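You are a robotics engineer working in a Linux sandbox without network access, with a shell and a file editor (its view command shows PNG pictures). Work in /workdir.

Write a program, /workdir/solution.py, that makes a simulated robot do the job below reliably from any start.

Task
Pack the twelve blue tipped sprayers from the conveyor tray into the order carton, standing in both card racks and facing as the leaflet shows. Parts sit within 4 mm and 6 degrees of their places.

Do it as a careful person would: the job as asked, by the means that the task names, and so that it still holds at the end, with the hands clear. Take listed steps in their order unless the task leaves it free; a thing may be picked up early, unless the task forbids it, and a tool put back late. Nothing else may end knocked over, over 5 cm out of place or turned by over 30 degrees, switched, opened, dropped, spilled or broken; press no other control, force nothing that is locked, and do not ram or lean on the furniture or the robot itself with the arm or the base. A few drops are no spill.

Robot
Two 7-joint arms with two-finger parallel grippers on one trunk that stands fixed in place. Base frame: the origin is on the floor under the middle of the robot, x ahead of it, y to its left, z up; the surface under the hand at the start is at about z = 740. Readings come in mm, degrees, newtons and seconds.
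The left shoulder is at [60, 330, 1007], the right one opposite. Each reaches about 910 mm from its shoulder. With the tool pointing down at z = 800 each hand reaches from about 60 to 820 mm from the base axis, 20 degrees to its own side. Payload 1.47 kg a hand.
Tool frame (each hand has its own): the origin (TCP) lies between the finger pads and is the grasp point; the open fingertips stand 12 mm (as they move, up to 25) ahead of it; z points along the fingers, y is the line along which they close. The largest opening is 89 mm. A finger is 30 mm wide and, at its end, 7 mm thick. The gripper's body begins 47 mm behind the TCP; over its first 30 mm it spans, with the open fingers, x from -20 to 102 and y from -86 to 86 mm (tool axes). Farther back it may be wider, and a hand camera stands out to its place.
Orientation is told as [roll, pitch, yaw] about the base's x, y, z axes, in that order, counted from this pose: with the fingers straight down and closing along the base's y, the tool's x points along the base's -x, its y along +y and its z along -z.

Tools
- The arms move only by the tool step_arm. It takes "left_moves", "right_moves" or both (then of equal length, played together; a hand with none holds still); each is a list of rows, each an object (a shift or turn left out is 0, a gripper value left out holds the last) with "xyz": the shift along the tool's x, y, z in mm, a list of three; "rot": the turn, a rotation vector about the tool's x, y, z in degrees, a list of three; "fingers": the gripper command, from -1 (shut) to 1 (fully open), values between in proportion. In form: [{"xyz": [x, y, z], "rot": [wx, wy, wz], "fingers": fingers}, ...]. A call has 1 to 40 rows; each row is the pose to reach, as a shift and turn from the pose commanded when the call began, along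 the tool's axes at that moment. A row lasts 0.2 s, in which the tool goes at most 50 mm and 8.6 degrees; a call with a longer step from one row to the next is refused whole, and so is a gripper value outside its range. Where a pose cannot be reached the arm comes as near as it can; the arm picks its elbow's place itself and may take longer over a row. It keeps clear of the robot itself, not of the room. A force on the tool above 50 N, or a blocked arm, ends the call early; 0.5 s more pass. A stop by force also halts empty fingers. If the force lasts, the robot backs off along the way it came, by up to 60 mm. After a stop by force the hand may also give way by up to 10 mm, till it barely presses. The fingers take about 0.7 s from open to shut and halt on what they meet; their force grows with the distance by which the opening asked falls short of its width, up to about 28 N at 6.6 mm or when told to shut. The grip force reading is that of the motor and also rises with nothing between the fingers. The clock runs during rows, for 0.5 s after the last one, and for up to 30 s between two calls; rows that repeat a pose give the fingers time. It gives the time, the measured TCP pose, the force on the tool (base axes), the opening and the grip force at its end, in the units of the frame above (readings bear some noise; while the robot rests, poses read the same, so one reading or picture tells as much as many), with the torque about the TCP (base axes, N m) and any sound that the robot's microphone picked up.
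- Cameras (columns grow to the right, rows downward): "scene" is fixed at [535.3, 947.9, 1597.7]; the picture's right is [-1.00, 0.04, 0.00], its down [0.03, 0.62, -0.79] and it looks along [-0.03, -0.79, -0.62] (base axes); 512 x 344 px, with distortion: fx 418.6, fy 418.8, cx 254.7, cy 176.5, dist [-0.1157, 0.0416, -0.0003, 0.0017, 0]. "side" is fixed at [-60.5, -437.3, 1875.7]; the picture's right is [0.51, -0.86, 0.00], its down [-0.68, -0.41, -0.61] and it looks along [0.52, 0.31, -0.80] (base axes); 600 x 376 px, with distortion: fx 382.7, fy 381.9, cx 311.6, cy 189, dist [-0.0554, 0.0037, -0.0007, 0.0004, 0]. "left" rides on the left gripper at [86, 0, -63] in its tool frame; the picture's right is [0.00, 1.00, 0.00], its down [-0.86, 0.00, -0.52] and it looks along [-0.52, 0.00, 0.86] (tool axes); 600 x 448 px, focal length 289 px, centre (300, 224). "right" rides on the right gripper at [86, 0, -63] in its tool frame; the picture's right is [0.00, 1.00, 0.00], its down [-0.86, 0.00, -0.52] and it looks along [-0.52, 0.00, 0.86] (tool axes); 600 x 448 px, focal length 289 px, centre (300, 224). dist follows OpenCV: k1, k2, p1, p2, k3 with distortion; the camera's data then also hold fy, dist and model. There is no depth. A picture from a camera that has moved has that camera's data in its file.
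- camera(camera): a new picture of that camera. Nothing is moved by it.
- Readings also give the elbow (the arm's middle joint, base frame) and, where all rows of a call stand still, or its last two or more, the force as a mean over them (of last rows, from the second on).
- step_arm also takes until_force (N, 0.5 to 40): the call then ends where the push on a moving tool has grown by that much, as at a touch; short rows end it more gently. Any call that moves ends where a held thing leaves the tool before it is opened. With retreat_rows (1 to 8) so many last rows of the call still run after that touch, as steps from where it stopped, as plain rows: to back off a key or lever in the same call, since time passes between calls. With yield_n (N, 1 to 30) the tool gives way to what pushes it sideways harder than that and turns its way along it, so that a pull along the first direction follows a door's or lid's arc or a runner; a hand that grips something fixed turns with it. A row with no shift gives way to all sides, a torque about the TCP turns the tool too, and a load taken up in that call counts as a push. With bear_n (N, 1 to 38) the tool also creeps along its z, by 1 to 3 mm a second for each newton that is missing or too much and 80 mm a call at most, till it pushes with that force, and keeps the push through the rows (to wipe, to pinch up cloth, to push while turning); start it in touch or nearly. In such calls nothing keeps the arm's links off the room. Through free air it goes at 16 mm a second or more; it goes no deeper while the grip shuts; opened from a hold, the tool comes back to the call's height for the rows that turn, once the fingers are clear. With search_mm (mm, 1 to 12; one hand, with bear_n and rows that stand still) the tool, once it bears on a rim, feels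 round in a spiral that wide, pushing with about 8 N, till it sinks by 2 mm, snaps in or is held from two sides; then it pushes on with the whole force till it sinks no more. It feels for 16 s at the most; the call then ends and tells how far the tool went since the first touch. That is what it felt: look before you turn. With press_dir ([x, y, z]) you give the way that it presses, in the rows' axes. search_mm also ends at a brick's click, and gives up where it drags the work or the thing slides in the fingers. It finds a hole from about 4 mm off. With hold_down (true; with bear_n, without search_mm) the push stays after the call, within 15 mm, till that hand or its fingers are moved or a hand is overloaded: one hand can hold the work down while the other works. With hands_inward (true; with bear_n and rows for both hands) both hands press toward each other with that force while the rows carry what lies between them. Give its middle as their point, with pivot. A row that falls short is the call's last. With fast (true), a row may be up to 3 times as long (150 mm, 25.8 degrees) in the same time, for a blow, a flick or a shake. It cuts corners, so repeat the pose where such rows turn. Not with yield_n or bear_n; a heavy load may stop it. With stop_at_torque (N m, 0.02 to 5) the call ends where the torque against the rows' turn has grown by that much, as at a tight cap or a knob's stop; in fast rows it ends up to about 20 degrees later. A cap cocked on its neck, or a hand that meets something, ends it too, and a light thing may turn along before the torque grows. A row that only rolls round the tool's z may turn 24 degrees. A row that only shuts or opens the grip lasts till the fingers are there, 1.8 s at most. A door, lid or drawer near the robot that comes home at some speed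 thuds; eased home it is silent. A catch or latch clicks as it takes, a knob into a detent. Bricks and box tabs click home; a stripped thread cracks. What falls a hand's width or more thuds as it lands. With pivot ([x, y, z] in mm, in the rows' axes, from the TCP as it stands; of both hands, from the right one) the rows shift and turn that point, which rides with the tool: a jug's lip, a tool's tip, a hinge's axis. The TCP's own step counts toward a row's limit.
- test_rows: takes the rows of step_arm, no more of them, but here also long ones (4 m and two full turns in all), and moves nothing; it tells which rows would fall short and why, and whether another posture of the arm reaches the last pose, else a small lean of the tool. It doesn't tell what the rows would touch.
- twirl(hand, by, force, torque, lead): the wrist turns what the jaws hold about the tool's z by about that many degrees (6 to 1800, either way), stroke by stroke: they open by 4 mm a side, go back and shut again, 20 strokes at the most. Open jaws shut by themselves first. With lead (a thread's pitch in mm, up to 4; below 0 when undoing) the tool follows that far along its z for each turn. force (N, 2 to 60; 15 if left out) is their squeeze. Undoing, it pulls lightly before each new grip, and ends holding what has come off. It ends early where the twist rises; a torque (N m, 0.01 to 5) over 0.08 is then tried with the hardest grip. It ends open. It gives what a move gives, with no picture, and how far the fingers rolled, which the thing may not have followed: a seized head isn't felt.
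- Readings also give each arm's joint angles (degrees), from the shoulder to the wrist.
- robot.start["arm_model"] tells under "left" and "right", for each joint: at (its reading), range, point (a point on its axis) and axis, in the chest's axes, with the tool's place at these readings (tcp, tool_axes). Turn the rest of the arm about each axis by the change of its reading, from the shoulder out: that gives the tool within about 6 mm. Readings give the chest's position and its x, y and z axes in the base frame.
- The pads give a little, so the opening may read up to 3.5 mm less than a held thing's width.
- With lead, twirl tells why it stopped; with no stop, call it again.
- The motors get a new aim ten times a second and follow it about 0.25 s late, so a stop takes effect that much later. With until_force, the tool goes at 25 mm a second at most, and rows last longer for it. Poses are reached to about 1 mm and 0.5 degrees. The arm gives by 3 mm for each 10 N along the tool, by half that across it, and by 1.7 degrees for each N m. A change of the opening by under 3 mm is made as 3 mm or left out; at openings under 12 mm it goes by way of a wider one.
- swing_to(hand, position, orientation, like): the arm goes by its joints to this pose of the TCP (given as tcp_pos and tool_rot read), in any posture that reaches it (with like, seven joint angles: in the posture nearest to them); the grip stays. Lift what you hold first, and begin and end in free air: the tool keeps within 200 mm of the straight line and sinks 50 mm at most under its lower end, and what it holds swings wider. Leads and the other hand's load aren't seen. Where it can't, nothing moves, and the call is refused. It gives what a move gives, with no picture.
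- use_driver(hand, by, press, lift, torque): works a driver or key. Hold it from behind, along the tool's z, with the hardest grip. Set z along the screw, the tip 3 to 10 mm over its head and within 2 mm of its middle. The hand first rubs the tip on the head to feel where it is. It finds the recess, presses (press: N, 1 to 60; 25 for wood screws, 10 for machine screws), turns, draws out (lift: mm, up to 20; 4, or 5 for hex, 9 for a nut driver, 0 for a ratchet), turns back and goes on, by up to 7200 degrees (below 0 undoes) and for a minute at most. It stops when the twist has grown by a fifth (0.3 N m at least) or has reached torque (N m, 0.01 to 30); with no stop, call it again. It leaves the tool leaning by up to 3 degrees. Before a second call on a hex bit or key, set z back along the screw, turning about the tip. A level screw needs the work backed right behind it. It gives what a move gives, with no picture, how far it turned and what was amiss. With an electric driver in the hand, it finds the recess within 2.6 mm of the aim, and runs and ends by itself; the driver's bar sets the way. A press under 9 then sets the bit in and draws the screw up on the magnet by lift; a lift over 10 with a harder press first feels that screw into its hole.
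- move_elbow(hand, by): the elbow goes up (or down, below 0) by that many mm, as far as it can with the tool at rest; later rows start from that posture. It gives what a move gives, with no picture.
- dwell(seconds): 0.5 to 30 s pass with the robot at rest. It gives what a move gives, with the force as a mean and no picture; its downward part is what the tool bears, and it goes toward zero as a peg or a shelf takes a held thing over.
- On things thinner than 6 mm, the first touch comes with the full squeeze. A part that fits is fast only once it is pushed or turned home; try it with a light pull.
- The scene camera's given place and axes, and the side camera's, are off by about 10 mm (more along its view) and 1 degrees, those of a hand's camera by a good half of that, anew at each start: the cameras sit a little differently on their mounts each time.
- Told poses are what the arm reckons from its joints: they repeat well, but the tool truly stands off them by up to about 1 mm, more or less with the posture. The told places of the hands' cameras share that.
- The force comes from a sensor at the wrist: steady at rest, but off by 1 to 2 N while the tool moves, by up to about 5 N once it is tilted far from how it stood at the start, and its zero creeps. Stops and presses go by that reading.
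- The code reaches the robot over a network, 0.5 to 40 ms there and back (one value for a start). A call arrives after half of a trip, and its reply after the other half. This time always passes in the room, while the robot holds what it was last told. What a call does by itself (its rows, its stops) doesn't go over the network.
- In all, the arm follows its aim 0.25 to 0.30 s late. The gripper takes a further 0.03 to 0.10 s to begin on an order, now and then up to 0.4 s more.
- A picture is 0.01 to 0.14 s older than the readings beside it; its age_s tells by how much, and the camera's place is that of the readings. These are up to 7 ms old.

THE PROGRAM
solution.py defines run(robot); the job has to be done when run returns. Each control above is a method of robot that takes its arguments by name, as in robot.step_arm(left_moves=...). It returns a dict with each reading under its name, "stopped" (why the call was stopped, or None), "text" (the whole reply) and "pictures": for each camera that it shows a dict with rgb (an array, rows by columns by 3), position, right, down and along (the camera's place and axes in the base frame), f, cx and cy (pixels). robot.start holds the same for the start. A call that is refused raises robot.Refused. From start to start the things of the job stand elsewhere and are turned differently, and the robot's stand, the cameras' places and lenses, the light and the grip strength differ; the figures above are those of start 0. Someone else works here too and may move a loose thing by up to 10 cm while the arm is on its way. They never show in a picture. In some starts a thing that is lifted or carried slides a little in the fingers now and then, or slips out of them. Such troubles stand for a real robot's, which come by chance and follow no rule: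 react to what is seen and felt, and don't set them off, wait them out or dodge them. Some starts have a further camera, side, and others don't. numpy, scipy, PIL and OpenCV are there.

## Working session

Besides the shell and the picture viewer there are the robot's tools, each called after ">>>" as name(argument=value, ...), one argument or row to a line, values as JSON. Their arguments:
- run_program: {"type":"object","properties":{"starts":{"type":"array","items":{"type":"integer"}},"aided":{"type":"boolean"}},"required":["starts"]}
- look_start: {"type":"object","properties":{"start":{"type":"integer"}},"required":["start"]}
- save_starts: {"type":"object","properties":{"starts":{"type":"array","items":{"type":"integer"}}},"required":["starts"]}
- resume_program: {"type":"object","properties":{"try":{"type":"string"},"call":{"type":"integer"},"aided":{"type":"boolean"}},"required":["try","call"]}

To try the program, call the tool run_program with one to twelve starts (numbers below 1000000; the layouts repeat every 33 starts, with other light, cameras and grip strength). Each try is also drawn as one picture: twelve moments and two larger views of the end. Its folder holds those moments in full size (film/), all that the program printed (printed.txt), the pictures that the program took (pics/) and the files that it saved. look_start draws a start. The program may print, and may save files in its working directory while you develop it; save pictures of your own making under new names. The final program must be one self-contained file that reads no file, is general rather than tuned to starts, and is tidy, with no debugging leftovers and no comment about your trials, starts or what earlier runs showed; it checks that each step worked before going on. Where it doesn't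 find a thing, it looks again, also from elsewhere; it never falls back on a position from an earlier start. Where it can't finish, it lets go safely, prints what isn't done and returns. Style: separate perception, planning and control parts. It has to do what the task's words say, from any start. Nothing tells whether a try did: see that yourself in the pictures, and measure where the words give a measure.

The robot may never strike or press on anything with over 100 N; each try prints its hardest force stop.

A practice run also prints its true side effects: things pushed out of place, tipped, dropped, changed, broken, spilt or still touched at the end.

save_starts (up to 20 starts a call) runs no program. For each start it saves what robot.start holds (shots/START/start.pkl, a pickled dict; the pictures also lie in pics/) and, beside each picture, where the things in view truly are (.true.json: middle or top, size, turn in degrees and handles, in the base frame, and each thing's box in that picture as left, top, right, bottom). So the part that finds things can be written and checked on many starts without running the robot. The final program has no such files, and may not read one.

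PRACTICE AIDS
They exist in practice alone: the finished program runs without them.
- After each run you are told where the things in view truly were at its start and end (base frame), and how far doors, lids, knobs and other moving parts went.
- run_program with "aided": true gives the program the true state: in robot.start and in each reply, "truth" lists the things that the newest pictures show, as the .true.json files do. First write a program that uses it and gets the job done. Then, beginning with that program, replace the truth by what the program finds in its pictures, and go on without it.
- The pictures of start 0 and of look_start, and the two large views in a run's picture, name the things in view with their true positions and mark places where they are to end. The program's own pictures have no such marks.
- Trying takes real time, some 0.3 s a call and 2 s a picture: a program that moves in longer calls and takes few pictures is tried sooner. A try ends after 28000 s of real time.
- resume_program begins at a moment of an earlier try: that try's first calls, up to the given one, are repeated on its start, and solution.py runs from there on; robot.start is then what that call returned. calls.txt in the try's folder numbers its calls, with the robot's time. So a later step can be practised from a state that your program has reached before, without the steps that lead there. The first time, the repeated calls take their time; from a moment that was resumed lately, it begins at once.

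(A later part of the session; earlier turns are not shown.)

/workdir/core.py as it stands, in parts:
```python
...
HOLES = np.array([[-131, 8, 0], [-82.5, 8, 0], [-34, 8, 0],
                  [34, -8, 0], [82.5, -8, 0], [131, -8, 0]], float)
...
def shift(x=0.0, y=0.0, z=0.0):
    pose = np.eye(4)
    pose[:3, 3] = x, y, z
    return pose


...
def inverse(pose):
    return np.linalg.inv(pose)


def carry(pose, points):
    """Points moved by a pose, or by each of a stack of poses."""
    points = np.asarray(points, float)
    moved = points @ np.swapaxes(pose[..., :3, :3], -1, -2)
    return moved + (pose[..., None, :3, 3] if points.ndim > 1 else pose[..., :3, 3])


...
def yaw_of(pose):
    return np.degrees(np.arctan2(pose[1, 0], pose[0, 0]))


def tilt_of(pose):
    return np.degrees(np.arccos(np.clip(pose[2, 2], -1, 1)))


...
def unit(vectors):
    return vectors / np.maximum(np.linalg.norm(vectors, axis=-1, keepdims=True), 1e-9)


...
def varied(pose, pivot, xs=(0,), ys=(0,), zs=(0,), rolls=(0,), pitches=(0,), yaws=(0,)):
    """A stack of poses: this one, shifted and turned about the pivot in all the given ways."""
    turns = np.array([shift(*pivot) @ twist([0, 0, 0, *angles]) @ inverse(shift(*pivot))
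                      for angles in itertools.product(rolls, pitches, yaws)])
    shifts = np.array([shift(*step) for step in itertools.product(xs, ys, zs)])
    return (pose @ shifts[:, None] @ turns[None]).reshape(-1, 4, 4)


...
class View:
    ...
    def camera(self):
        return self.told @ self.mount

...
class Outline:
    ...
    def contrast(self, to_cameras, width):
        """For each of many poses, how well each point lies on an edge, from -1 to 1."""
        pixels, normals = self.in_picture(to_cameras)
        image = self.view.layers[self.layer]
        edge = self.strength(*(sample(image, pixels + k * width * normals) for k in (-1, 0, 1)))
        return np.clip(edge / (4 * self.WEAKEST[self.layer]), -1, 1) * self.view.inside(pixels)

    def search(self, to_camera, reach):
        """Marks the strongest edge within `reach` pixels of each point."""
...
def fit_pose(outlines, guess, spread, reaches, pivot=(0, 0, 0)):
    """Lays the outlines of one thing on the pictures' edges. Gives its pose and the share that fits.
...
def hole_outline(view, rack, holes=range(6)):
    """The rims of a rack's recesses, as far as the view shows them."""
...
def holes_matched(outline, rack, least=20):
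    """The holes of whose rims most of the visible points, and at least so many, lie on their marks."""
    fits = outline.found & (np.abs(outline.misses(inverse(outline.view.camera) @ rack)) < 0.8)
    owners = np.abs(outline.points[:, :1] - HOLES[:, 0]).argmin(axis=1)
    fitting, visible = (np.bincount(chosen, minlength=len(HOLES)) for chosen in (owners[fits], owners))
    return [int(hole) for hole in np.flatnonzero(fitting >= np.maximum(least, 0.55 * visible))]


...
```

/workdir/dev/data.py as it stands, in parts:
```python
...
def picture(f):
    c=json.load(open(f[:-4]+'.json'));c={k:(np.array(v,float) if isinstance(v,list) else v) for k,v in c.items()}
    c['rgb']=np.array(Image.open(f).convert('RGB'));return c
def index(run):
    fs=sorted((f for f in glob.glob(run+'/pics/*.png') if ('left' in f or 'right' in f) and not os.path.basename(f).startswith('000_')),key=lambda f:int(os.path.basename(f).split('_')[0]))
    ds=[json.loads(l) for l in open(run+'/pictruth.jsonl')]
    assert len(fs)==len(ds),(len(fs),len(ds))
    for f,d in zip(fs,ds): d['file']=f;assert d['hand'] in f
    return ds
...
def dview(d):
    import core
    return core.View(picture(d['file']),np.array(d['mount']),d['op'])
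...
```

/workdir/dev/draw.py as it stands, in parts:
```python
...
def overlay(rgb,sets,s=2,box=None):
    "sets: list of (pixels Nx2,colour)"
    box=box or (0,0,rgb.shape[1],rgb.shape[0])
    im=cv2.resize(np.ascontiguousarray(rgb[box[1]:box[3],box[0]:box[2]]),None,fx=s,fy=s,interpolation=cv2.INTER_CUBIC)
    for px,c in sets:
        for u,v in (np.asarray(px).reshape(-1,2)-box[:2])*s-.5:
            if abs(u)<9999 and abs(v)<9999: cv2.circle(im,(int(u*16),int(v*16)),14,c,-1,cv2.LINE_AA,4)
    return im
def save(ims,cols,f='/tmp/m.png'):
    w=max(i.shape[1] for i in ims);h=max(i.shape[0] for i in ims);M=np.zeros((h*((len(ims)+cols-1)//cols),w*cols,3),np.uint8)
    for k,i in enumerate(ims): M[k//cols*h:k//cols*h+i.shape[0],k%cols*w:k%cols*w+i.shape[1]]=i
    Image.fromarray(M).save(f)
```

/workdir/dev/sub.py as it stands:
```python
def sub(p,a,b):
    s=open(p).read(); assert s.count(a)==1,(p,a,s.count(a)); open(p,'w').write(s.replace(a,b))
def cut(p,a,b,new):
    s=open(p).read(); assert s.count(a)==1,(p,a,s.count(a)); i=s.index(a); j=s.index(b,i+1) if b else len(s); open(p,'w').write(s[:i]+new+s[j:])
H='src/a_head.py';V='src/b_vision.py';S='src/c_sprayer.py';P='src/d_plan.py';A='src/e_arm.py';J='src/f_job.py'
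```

View /tmp/m.png

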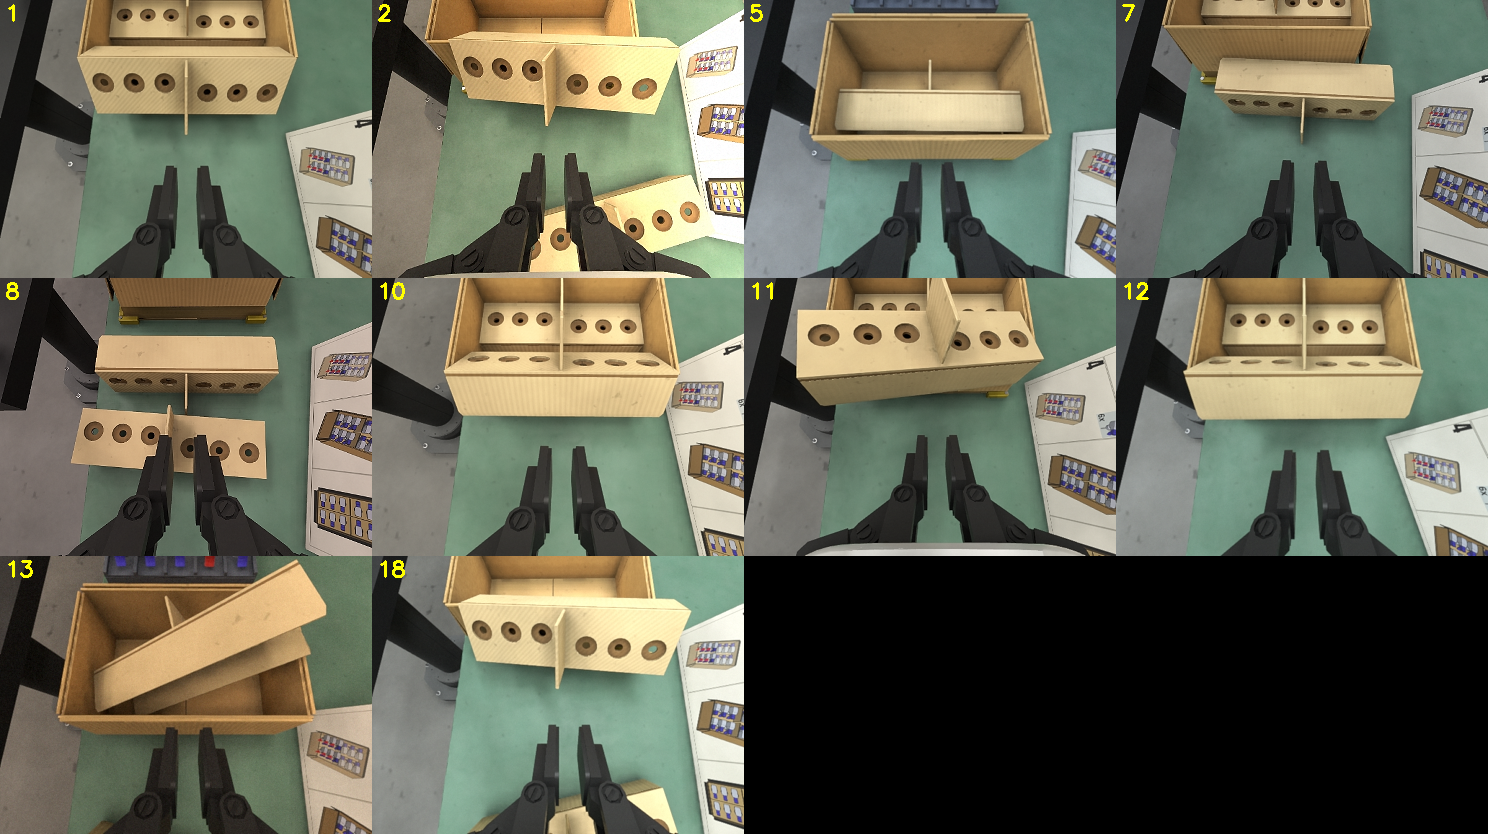

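```bash
cd /workdir && cat > dev/stray.py <<'EOF'
def dark_ovals(view):
    """Middles and longest radii, in pixels, of the picture's dark oval patches."""
    light = view.layers["light"]
    depth = cv2.morphologyEx(light, cv2.MORPH_BLACKHAT, np.ones((61, 61), np.uint8))
    ovals = []
    for level in np.arange(0.1, 0.9, 0.07):
        contours, _ = cv2.findContours((depth > level).astype(np.uint8), cv2.RETR_LIST, cv2.CHAIN_APPROX_NONE)
        for contour in contours:
            if 30 < len(contour) < 260:
                middle, axes, _ = cv2.fitEllipse(contour)
                filled = cv2.contourArea(contour) / max(np.pi / 4 * np.prod(axes), 1)
                radius = max(axes) / 2
                if (abs(filled - 1) < 0.06 and 7 < radius < 2.5 * min(axes)
                        and all(np.hypot(*np.subtract(middle, oval[:2])) > 0.5 * oval[2] for oval in ovals)):
                    ovals.append((*np.add(middle, 0.5), radius))
    return np.reshape(ovals, (-1, 3))


def hole_rows(view):
    """The ends, in the base frame, of rows of three ovals that are spaced and sized like a rack's recesses."""
    ovals, pitch, rows = dark_ovals(view), HOLES[1, 0] - HOLES[0, 0], []
    rays = np.c_[(ovals[:, :2] - view.centre) / view.focal, np.ones(len(ovals))]
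    for i, k in itertools.combinations(range(len(ovals)), 2):
        way = ovals[k, :2] - ovals[i, :2]
        length = np.hypot(*way)
        if not 1.6 < length / (ovals[i, 2] + ovals[k, 2]) < 3.8:
            continue
        along, beside = ((ovals[:, :2] - ovals[i, :2]) @ np.array([way, way[::-1] * [1, -1]]).T / length ** 2).T
        for share in along[(np.abs(along - 0.5) < 0.1) & (np.abs(beside) < 0.03)]:
            # The middle one halves the row, so the ends' depths are as the parts that it shows at.
            ends = np.array([share * rays[i], (1 - share) * rays[k]])
            rows.append(carry(view.camera, ends * 2 * pitch / np.linalg.norm(ends[1] - ends[0])))
    return rows


def faces(view, rack):
    return unit(view.camera[:3, 3] - rack[:3, 3]) @ rack[:3, 2] > 0.25


def fit_tumbled_rack(view, start, end):
    """Poses of a rack whose first three holes lie between these points. One view leaves two rolls open."""
    along = unit(end - start)
    across = unit(np.cross(view.camera[:3, 3] - start, along))
    facing = shift(*(start + end) / 2)
    facing[:3, :3] = np.column_stack([along, across, np.cross(along, across)])
    facing = facing @ inverse(shift(*HOLES[1]))
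    outline = hole_outline(view, facing, (0, 1, 2))
    for side in (1, -1):
        poses = varied(facing, HOLES[1], rolls=side * np.arange(5, 75, 5))
        pose = poses[outline.contrast(inverse(view.camera) @ poses, 2).sum(axis=1).argmax()]
        pose, share = fit_pose([outline], pose, (3, 3, 10, 10, 8, 2), (3, 2, 1.5), HOLES[1])
        if share > 0.5:
            yield fit_pose([hole_outline(view, pose)], pose, (3, 3, 10, 10, 5, 2), (6, 4, 3, 2, 1.5), HOLES[1])[0]


def find_tumbled_racks(views):
    """Poses of the racks whose holes these views show, however they stand or lie."""
    found = []
    for view in views:
        for row in hole_rows(view):
            for pose in itertools.chain(fit_tumbled_rack(view, *row), fit_tumbled_rack(view, *row[::-1])):
                outlines = [hole_outline(other, pose) for other in views if faces(other, pose)]
                outlines = [outline for outline in outlines if len(outline.points)]
                pose, _ = fit_pose(outlines, pose, (5, 5, 5, 5, 2, 2), (5, 3, 2, 1.5))
                matched = [holes_matched(outline, pose) for outline in outlines]
                if len(set().union(*matched)) >= 5:
                    found.append((sum(map(len, matched)), pose))
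    racks = []
    for _, pose in sorted(found, key=lambda entry: -entry[0]):
        if all(np.linalg.norm(pose[:3, 3] - rack[:3, 3]) > 60 for rack in racks):
            racks.append(pose)
    return racks
EOF
cat > dev/t_stray.py <<'EOF'
import sys,time; sys.path[:0]=['.','dev']
from core import *; from data import *; import draw
import core
if 'find_tumbled_racks' not in dir(core): exec(open('dev/stray.py').read())
np.set_printoptions(precision=1,suppress=True,linewidth=200)
for s in (1,2,5,7,8,10,11,12,13,18):
    D=index('runs/021_start%d'%s)[-8:]
    views=[dview(d) for d in D]
    T={tuple(t['centre']):t for d in D for t in d['truth'] if 'rack' in t['name']}
    t0=time.time(); R=find_tumbled_racks(views)
    print(s,'ovals',[len(dark_ovals(v)) for v in views],'rows',[len(hole_rows(v)) for v in views],'%.1fs'%(time.time()-t0))
    for r in R:
        c=carry(r,[0,0,-5]); t=min(T.values(),key=lambda t:np.linalg.norm(c-t['centre']))
        os=[hole_outline(v,r) for v in views if faces(v,r)]
        for o in os:
            if len(o.points): o.search(inverse(o.view.camera)@r,1.5)
        print('    ',c,'err',c-t['centre'],'tilt %.0f/%s'%(tilt_of(r),t['tilt']),'yaw %.0f'%yaw_of(r),[len(holes_matched(o,r)) if len(o.points) else '-' for o in os])
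    if len(R)!=len(T): print('    truth',[(k,t['tilt']) for k,t in T.items()])
EOF
python dev/t_stray.py
```

```text
1 ovals [15, 6, 13, 21, 4, 14, 10, 8] rows [4, 1, 4, 6, 1, 2, 4, 2] 3.3s
     [ 583.  -131.1  860.6] err [-1.  -0.1  0.6] tilt 55/53 yaw 180 [6, 4, 6, 6, 5, 6, 5]
     [583.9  48.8 814.9] err [-1.1 -0.2 -0.1] tilt 1/0 yaw 180 [6, '-', 6, 6, 3, 5, 3, 3]
2 ovals [14, 10, 16, 18, 6, 9, 14, 10] rows [3, 2, 4, 4, 1, 1, 4, 2] 2.6s
     [ 620.6 -357.4  879.4] err [-0.4 -1.4  0.4] tilt 55/54 yaw 171 [6, 4, 6, 6, 4, 5]
     [ 708.9 -588.6  808.8] err [-1.1 -1.6 -0.2] tilt 0/0 yaw 14 [2, 5, 2, 3, 3, 4, 6, 5]
5 ovals [1, 13, 7, 4, 9, 15, 5, 0] rows [0, 2, 0, 0, 1, 2, 0, 0] 0.7s
     [ 584.6 -207.8  794.1] err [ 0.6 -0.8  1.1] tilt 98/90 yaw 178 [6]
    truth [((584.0, -207.0, 793.0), 90), ((571.0, -648.0, 809.0), 0)]
7 ovals [10, 1, 3, 19, 4, 9, 3, 8] rows [2, 0, 0, 3, 0, 2, 0, 0] 1.1s
     [537.7  48.8 814.9] err [ 1.7 -0.2 -0.1] tilt 1/0 yaw 180 [6, '-', 0, 0, '-', 6, 1, 2]
     [ 596.5 -186.7  789.1] err [0.5 0.3 2.1] tilt 97/90 yaw 177 [5]
8 ovals [4, 13, 11, 20, 10, 6, 13, 7] rows [0, 1, 1, 2, 0, 1, 2, 1] 1.5s
     [ 541.2 -558.7  809.1] err [-0.8 -0.7  0.1] tilt 1/0 yaw 175 [1, 5, 4, 5, 4, 5, 6, 5]
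    truth [((569.0, -438.0, 787.0), 90), ((542.0, -558.0, 809.0), 0)]
10 ovals [15, 5, 14, 20, 13, 14, 9, 10] rows [4, 0, 4, 7, 4, 2, 1, 3] 3.6s
     [ 684.6 -117.8  867. ] err [0.6 0.2 0. ] tilt 43/41 yaw 180 [6, 6, 6, 6, 4, 5, 5]
     [685.9   0.4 815.1] err [0.9 1.4 0.1] tilt 1/0 yaw 180 [6, '-', 6, 6, 4, 5, 4, 4]
11 ovals [13, 3, 14, 14, 12, 16, 10, 7] rows [4, 0, 4, 2, 2, 2, 2, 2] 2.9s
     [ 591.5 -143.6  921.7] err [-0.5  1.4 -0.3] tilt 14/13 yaw 11 [6, 1, 6, 6, 6, 3, 5, 3]
     [584.4  -0.8 814.6] err [-0.6  1.2 -0.4] tilt 1/0 yaw 180 [6, '-', 6, 3, 6, 5, 3, 4]
12 ovals [15, 3, 14, 13, 14, 14, 13, 10] rows [4, 0, 4, 5, 5, 2, 2, 4] 3.5s
     [ 585.8 -102.   815.2] err [-0.2 -1.   0.2] tilt 2/0 yaw -180 [6, '-', 6, 6, 6, 5, 3, 4]
     [ 585.1 -225.4  869.4] err [ 0.1 -1.4  0.4] tilt 50/46 yaw -179 [6, 6, 6, 4, 6, 2]
13 ovals [6, 14, 4, 8, 13, 9, 8, 6] rows [0, 2, 0, 0, 1, 0, 0, 0] 0.9s
     [ 575.2 -508.   808.6] err [ 1.2 -2.  -0.4] tilt 2/0 yaw -16 [2, 6, '-', '-', 1, 1, 1, 1]
    truth [((588.0, -132.0, 857.0), 96), ((574.0, -506.0, 809.0), 0)]
18 ovals [10, 16, 12, 16, 3, 12, 10, 14] rows [4, 4, 2, 4, 0, 3, 1, 1] 1.8s
     [ 660.2 -306.   880.3] err [0.2 1.  1.3] tilt 59/53 yaw 173 [6, 5, 5, 6, 4, 5]
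     [ 673.2 -610.8  809.7] err [0.2 0.2 0.7] tilt 1/0 yaw 13 [1, 4, 0, '-', 0, 6, 1, 3]
```

```bash
cd /workdir && python - <<'EOF'
import sys; sys.path[:0]=['.','dev']
from core import *; from data import *; import draw
exec(open('dev/stray.py').read())
ims=[]
for s,ks in ((8,(3,5,6,7)),(13,(2,4,5,6)),(5,(0,5,6,2))):
    D=index('runs/021_start%d'%s)[-8:]
    for k in ks:
        v=dview(D[k]); o=dark_ovals(v)
        im=draw.overlay(picture(D[k]['file'])['rgb'],[(o[:,:2],(255,0,0))],0.75);cv2.putText(im,'%d/%d'%(s,k),(5,20),0,.7,(255,255,0),2);ims.append(im)
draw.save(ims,4)
EOF
```

```text
(no output)
```

View /tmp/m.png

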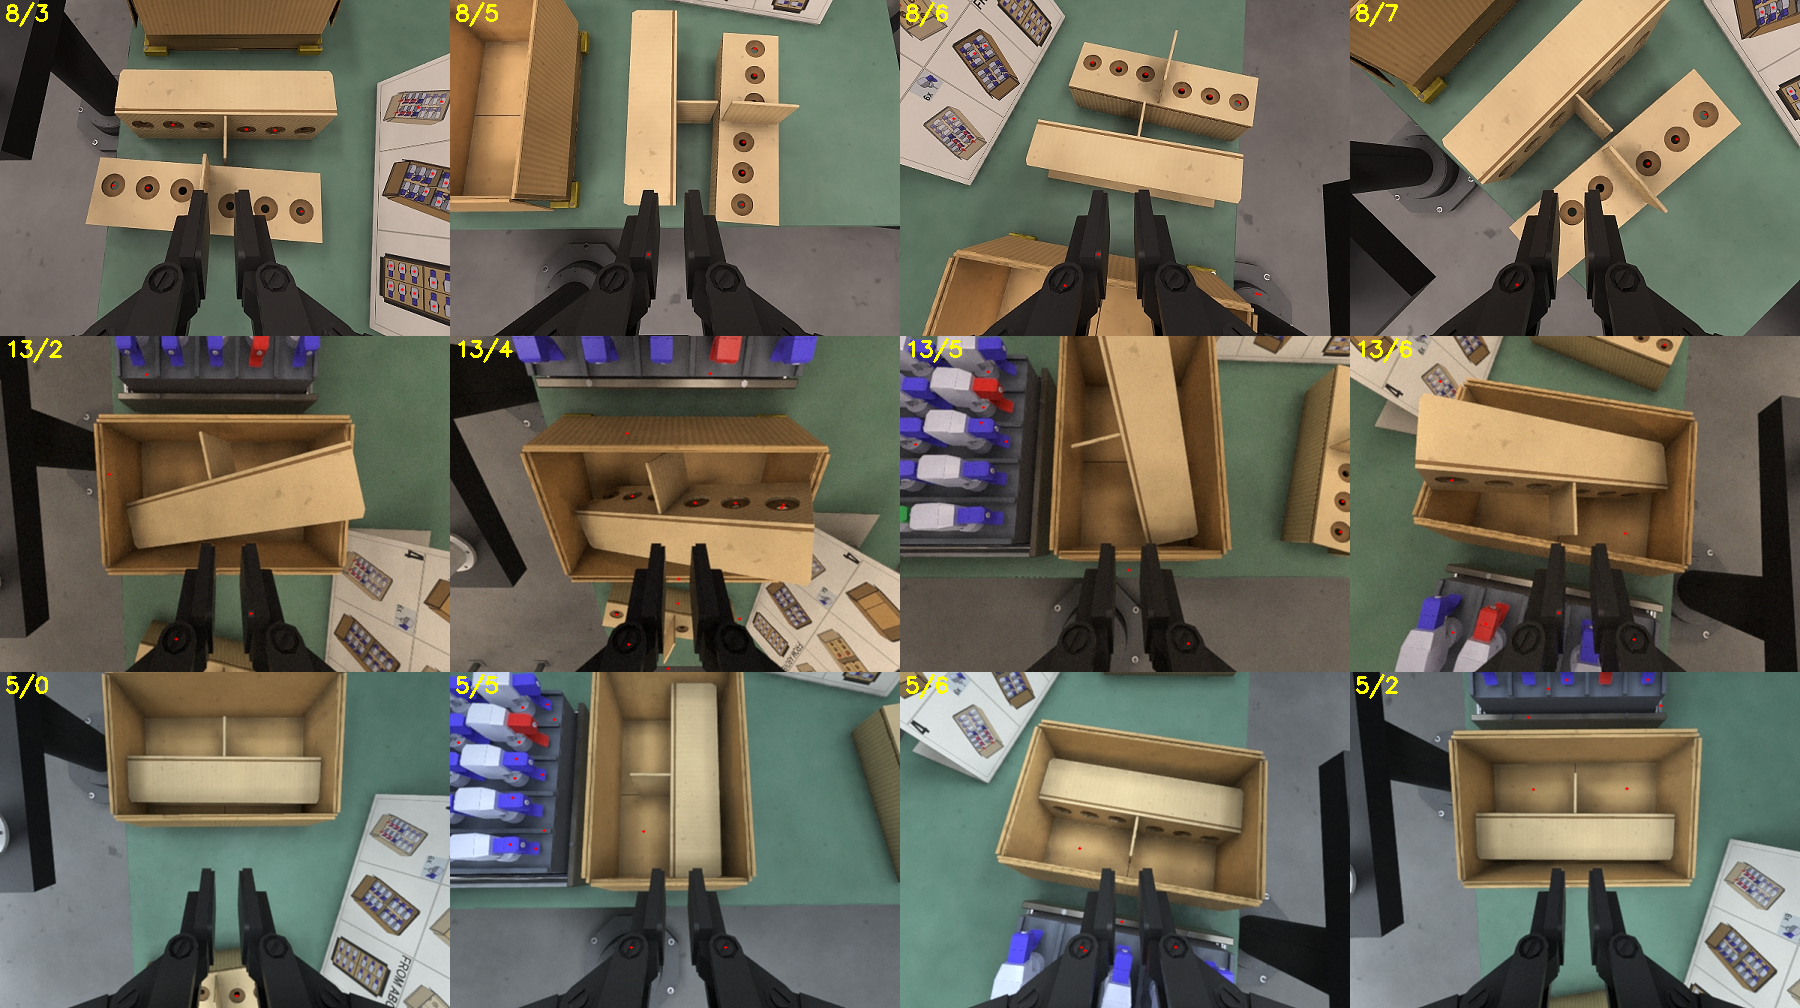

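```bash
cd /workdir && python - <<'EOF'
import sys; sys.path.insert(0,'dev')
from sub import *
f='dev/stray.py'
sub(f,'if 30 < len(contour) < 260:','if 14 < len(contour) < 260:')
sub(f,'''                if (abs(filled - 1) < 0.06 and 7 < radius < 2.5 * min(axes)
''','''                if (abs(filled - 1) < 0.08 and 3 < radius < 3 * min(axes)
''')
sub(f,'''        if not 1.6 < length / (ovals[i, 2] + ovals[k, 2]) < 3.8:''','''        if not (40 < length < 260 and 1.6 < length / (ovals[i, 2] + ovals[k, 2]) < 12):''')
sub(f,'''(np.abs(beside) < 0.03)''','''(np.abs(beside) < 0.04)''')
EOF
python dev/t_stray.py | cut -c1-150
```

```text
1 ovals [33, 36, 33, 33, 24, 22, 30, 23] rows [24, 32, 19, 8, 4, 7, 15, 8] 5.5s
     [ 583.  -131.1  860.6] err [-1.  -0.1  0.6] tilt 55/53 yaw 180 [6, 4, 6, 6, 5, 6, 5]
     [583.9  48.8 814.9] err [-1.1 -0.2 -0.1] tilt 1/0 yaw 180 [6, '-', 6, 6, 3, 5, 3, 3]
2 ovals [42, 28, 48, 41, 33, 15, 33, 15] rows [60, 20, 114, 52, 25, 7, 28, 3] 8.6s
     [ 620.6 -357.4  879.4] err [-0.4 -1.4  0.4] tilt 55/54 yaw 171 [6, 4, 6, 6, 4, 5]
     [ 708.9 -588.6  808.8] err [-1.1 -1.6 -0.2] tilt 0/0 yaw 14 [2, 5, 2, 3, 3, 4, 6, 5]
5 ovals [23, 36, 21, 17, 30, 35, 31, 6] rows [8, 12, 3, 0, 15, 48, 7, 0] 2.4s
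     [ 584.6 -207.8  794.1] err [ 0.6 -0.8  1.1] tilt 98/90 yaw 178 [6]
    truth [((584.0, -207.0, 793.0), 90), ((571.0, -648.0, 809.0), 0)]
7 ovals [27, 26, 28, 38, 20, 21, 18, 15] rows [11, 0, 12, 20, 7, 4, 0, 2] 2.3s
     [537.7  48.8 814.9] err [ 1.7 -0.2 -0.1] tilt 1/0 yaw 180 [6, '-', 0, 0, '-', 6, 1, 2]
     [ 596.5 -186.7  789.1] err [0.5 0.3 2.1] tilt 97/90 yaw 177 [5]
8 ovals [19, 45, 29, 41, 30, 13, 36, 16] rows [2, 76, 27, 37, 25, 3, 22, 2] 5.2s
     [ 541.2 -558.7  809.1] err [-0.8 -0.7  0.1] tilt 1/0 yaw 175 [1, 5, 4, 5, 4, 5, 6, 5]
    truth [((569.0, -438.0, 787.0), 90), ((542.0, -558.0, 809.0), 0)]
10 ovals [39, 26, 38, 45, 37, 30, 31, 15] rows [44, 9, 44, 33, 35, 25, 16, 8] 7.4s
     [ 684.6 -117.8  867. ] err [0.6 0.2 0. ] tilt 43/41 yaw 180 [6, 6, 6, 6, 4, 5, 5]
     [685.9   0.4 815.1] err [0.9 1.4 0.1] tilt 1/0 yaw 180 [6, '-', 6, 6, 4, 5, 4, 4]
11 ovals [43, 28, 35, 33, 32, 37, 25, 20] rows [36, 6, 24, 13, 24, 33, 14, 3] 6.0s
     [ 591.5 -143.6  921.7] err [-0.5  1.4 -0.3] tilt 14/13 yaw 11 [6, 1, 6, 6, 6, 3, 5, 3]
     [584.4  -0.8 814.6] err [-0.6  1.2 -0.4] tilt 1/0 yaw 180 [6, '-', 6, 3, 6, 5, 3, 4]
12 ovals [33, 29, 31, 30, 38, 41, 31, 24] rows [32, 16, 28, 8, 35, 64, 11, 8] 6.9s
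     [ 585.8 -102.   815.2] err [-0.2 -1.   0.2] tilt 2/0 yaw -180 [6, '-', 6, 6, 6, 5, 3, 4]
     [ 585.1 -225.4  869.4] err [ 0.1 -1.4  0.4] tilt 50/46 yaw -179 [6, 6, 6, 4, 6, 2]
13 ovals [38, 50, 35, 30, 36, 41, 40, 19] rows [23, 37, 2, 4, 35, 27, 22, 1] 3.7s
     [ 575.2 -508.   808.6] err [ 1.2 -2.  -0.4] tilt 2/0 yaw -16 [2, 6, '-', '-', 1, 1, 1, 1]
    truth [((588.0, -132.0, 857.0), 96), ((574.0, -506.0, 809.0), 0)]
18 ovals [28, 33, 42, 31, 30, 18, 36, 18] rows [20, 13, 52, 28, 14, 8, 41, 2] 5.0s
     [ 660.2 -306.   880.3] err [0.2 1.  1.3] tilt 59/53 yaw 173 [6, 5, 5, 6, 4, 5]
     [ 673.2 -610.8  809.7] err [0.2 0.2 0.7] tilt 1/0 yaw 13 [1, 4, 0, '-', 0, 6, 1, 3]
```

```bash
cd /workdir && ls && wc -l src/*.py && cat build.py
```

```text
build.py
core.py
dev
mont.py
pics
runs
shots
solution.py
src
src_015
src_020
start0
tools_sum.py
  145 src/a_head.py
  381 src/b_vision.py
  167 src/c_sprayer.py
  247 src/d_plan.py
  143 src/e_arm.py
  487 src/f_job.py
 1570 total
import glob,sys
src=''.join(open(f).read() for f in sorted(glob.glob('/workdir/src/*.py'))).rstrip()+'\n'
open('/workdir/core.py','w').write(src)
if len(sys.argv)>1: open('/workdir/solution.py','w').write(src+''.join('\n\n'+open(f).read() for f in sys.argv[1:] if f!='final'))
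```

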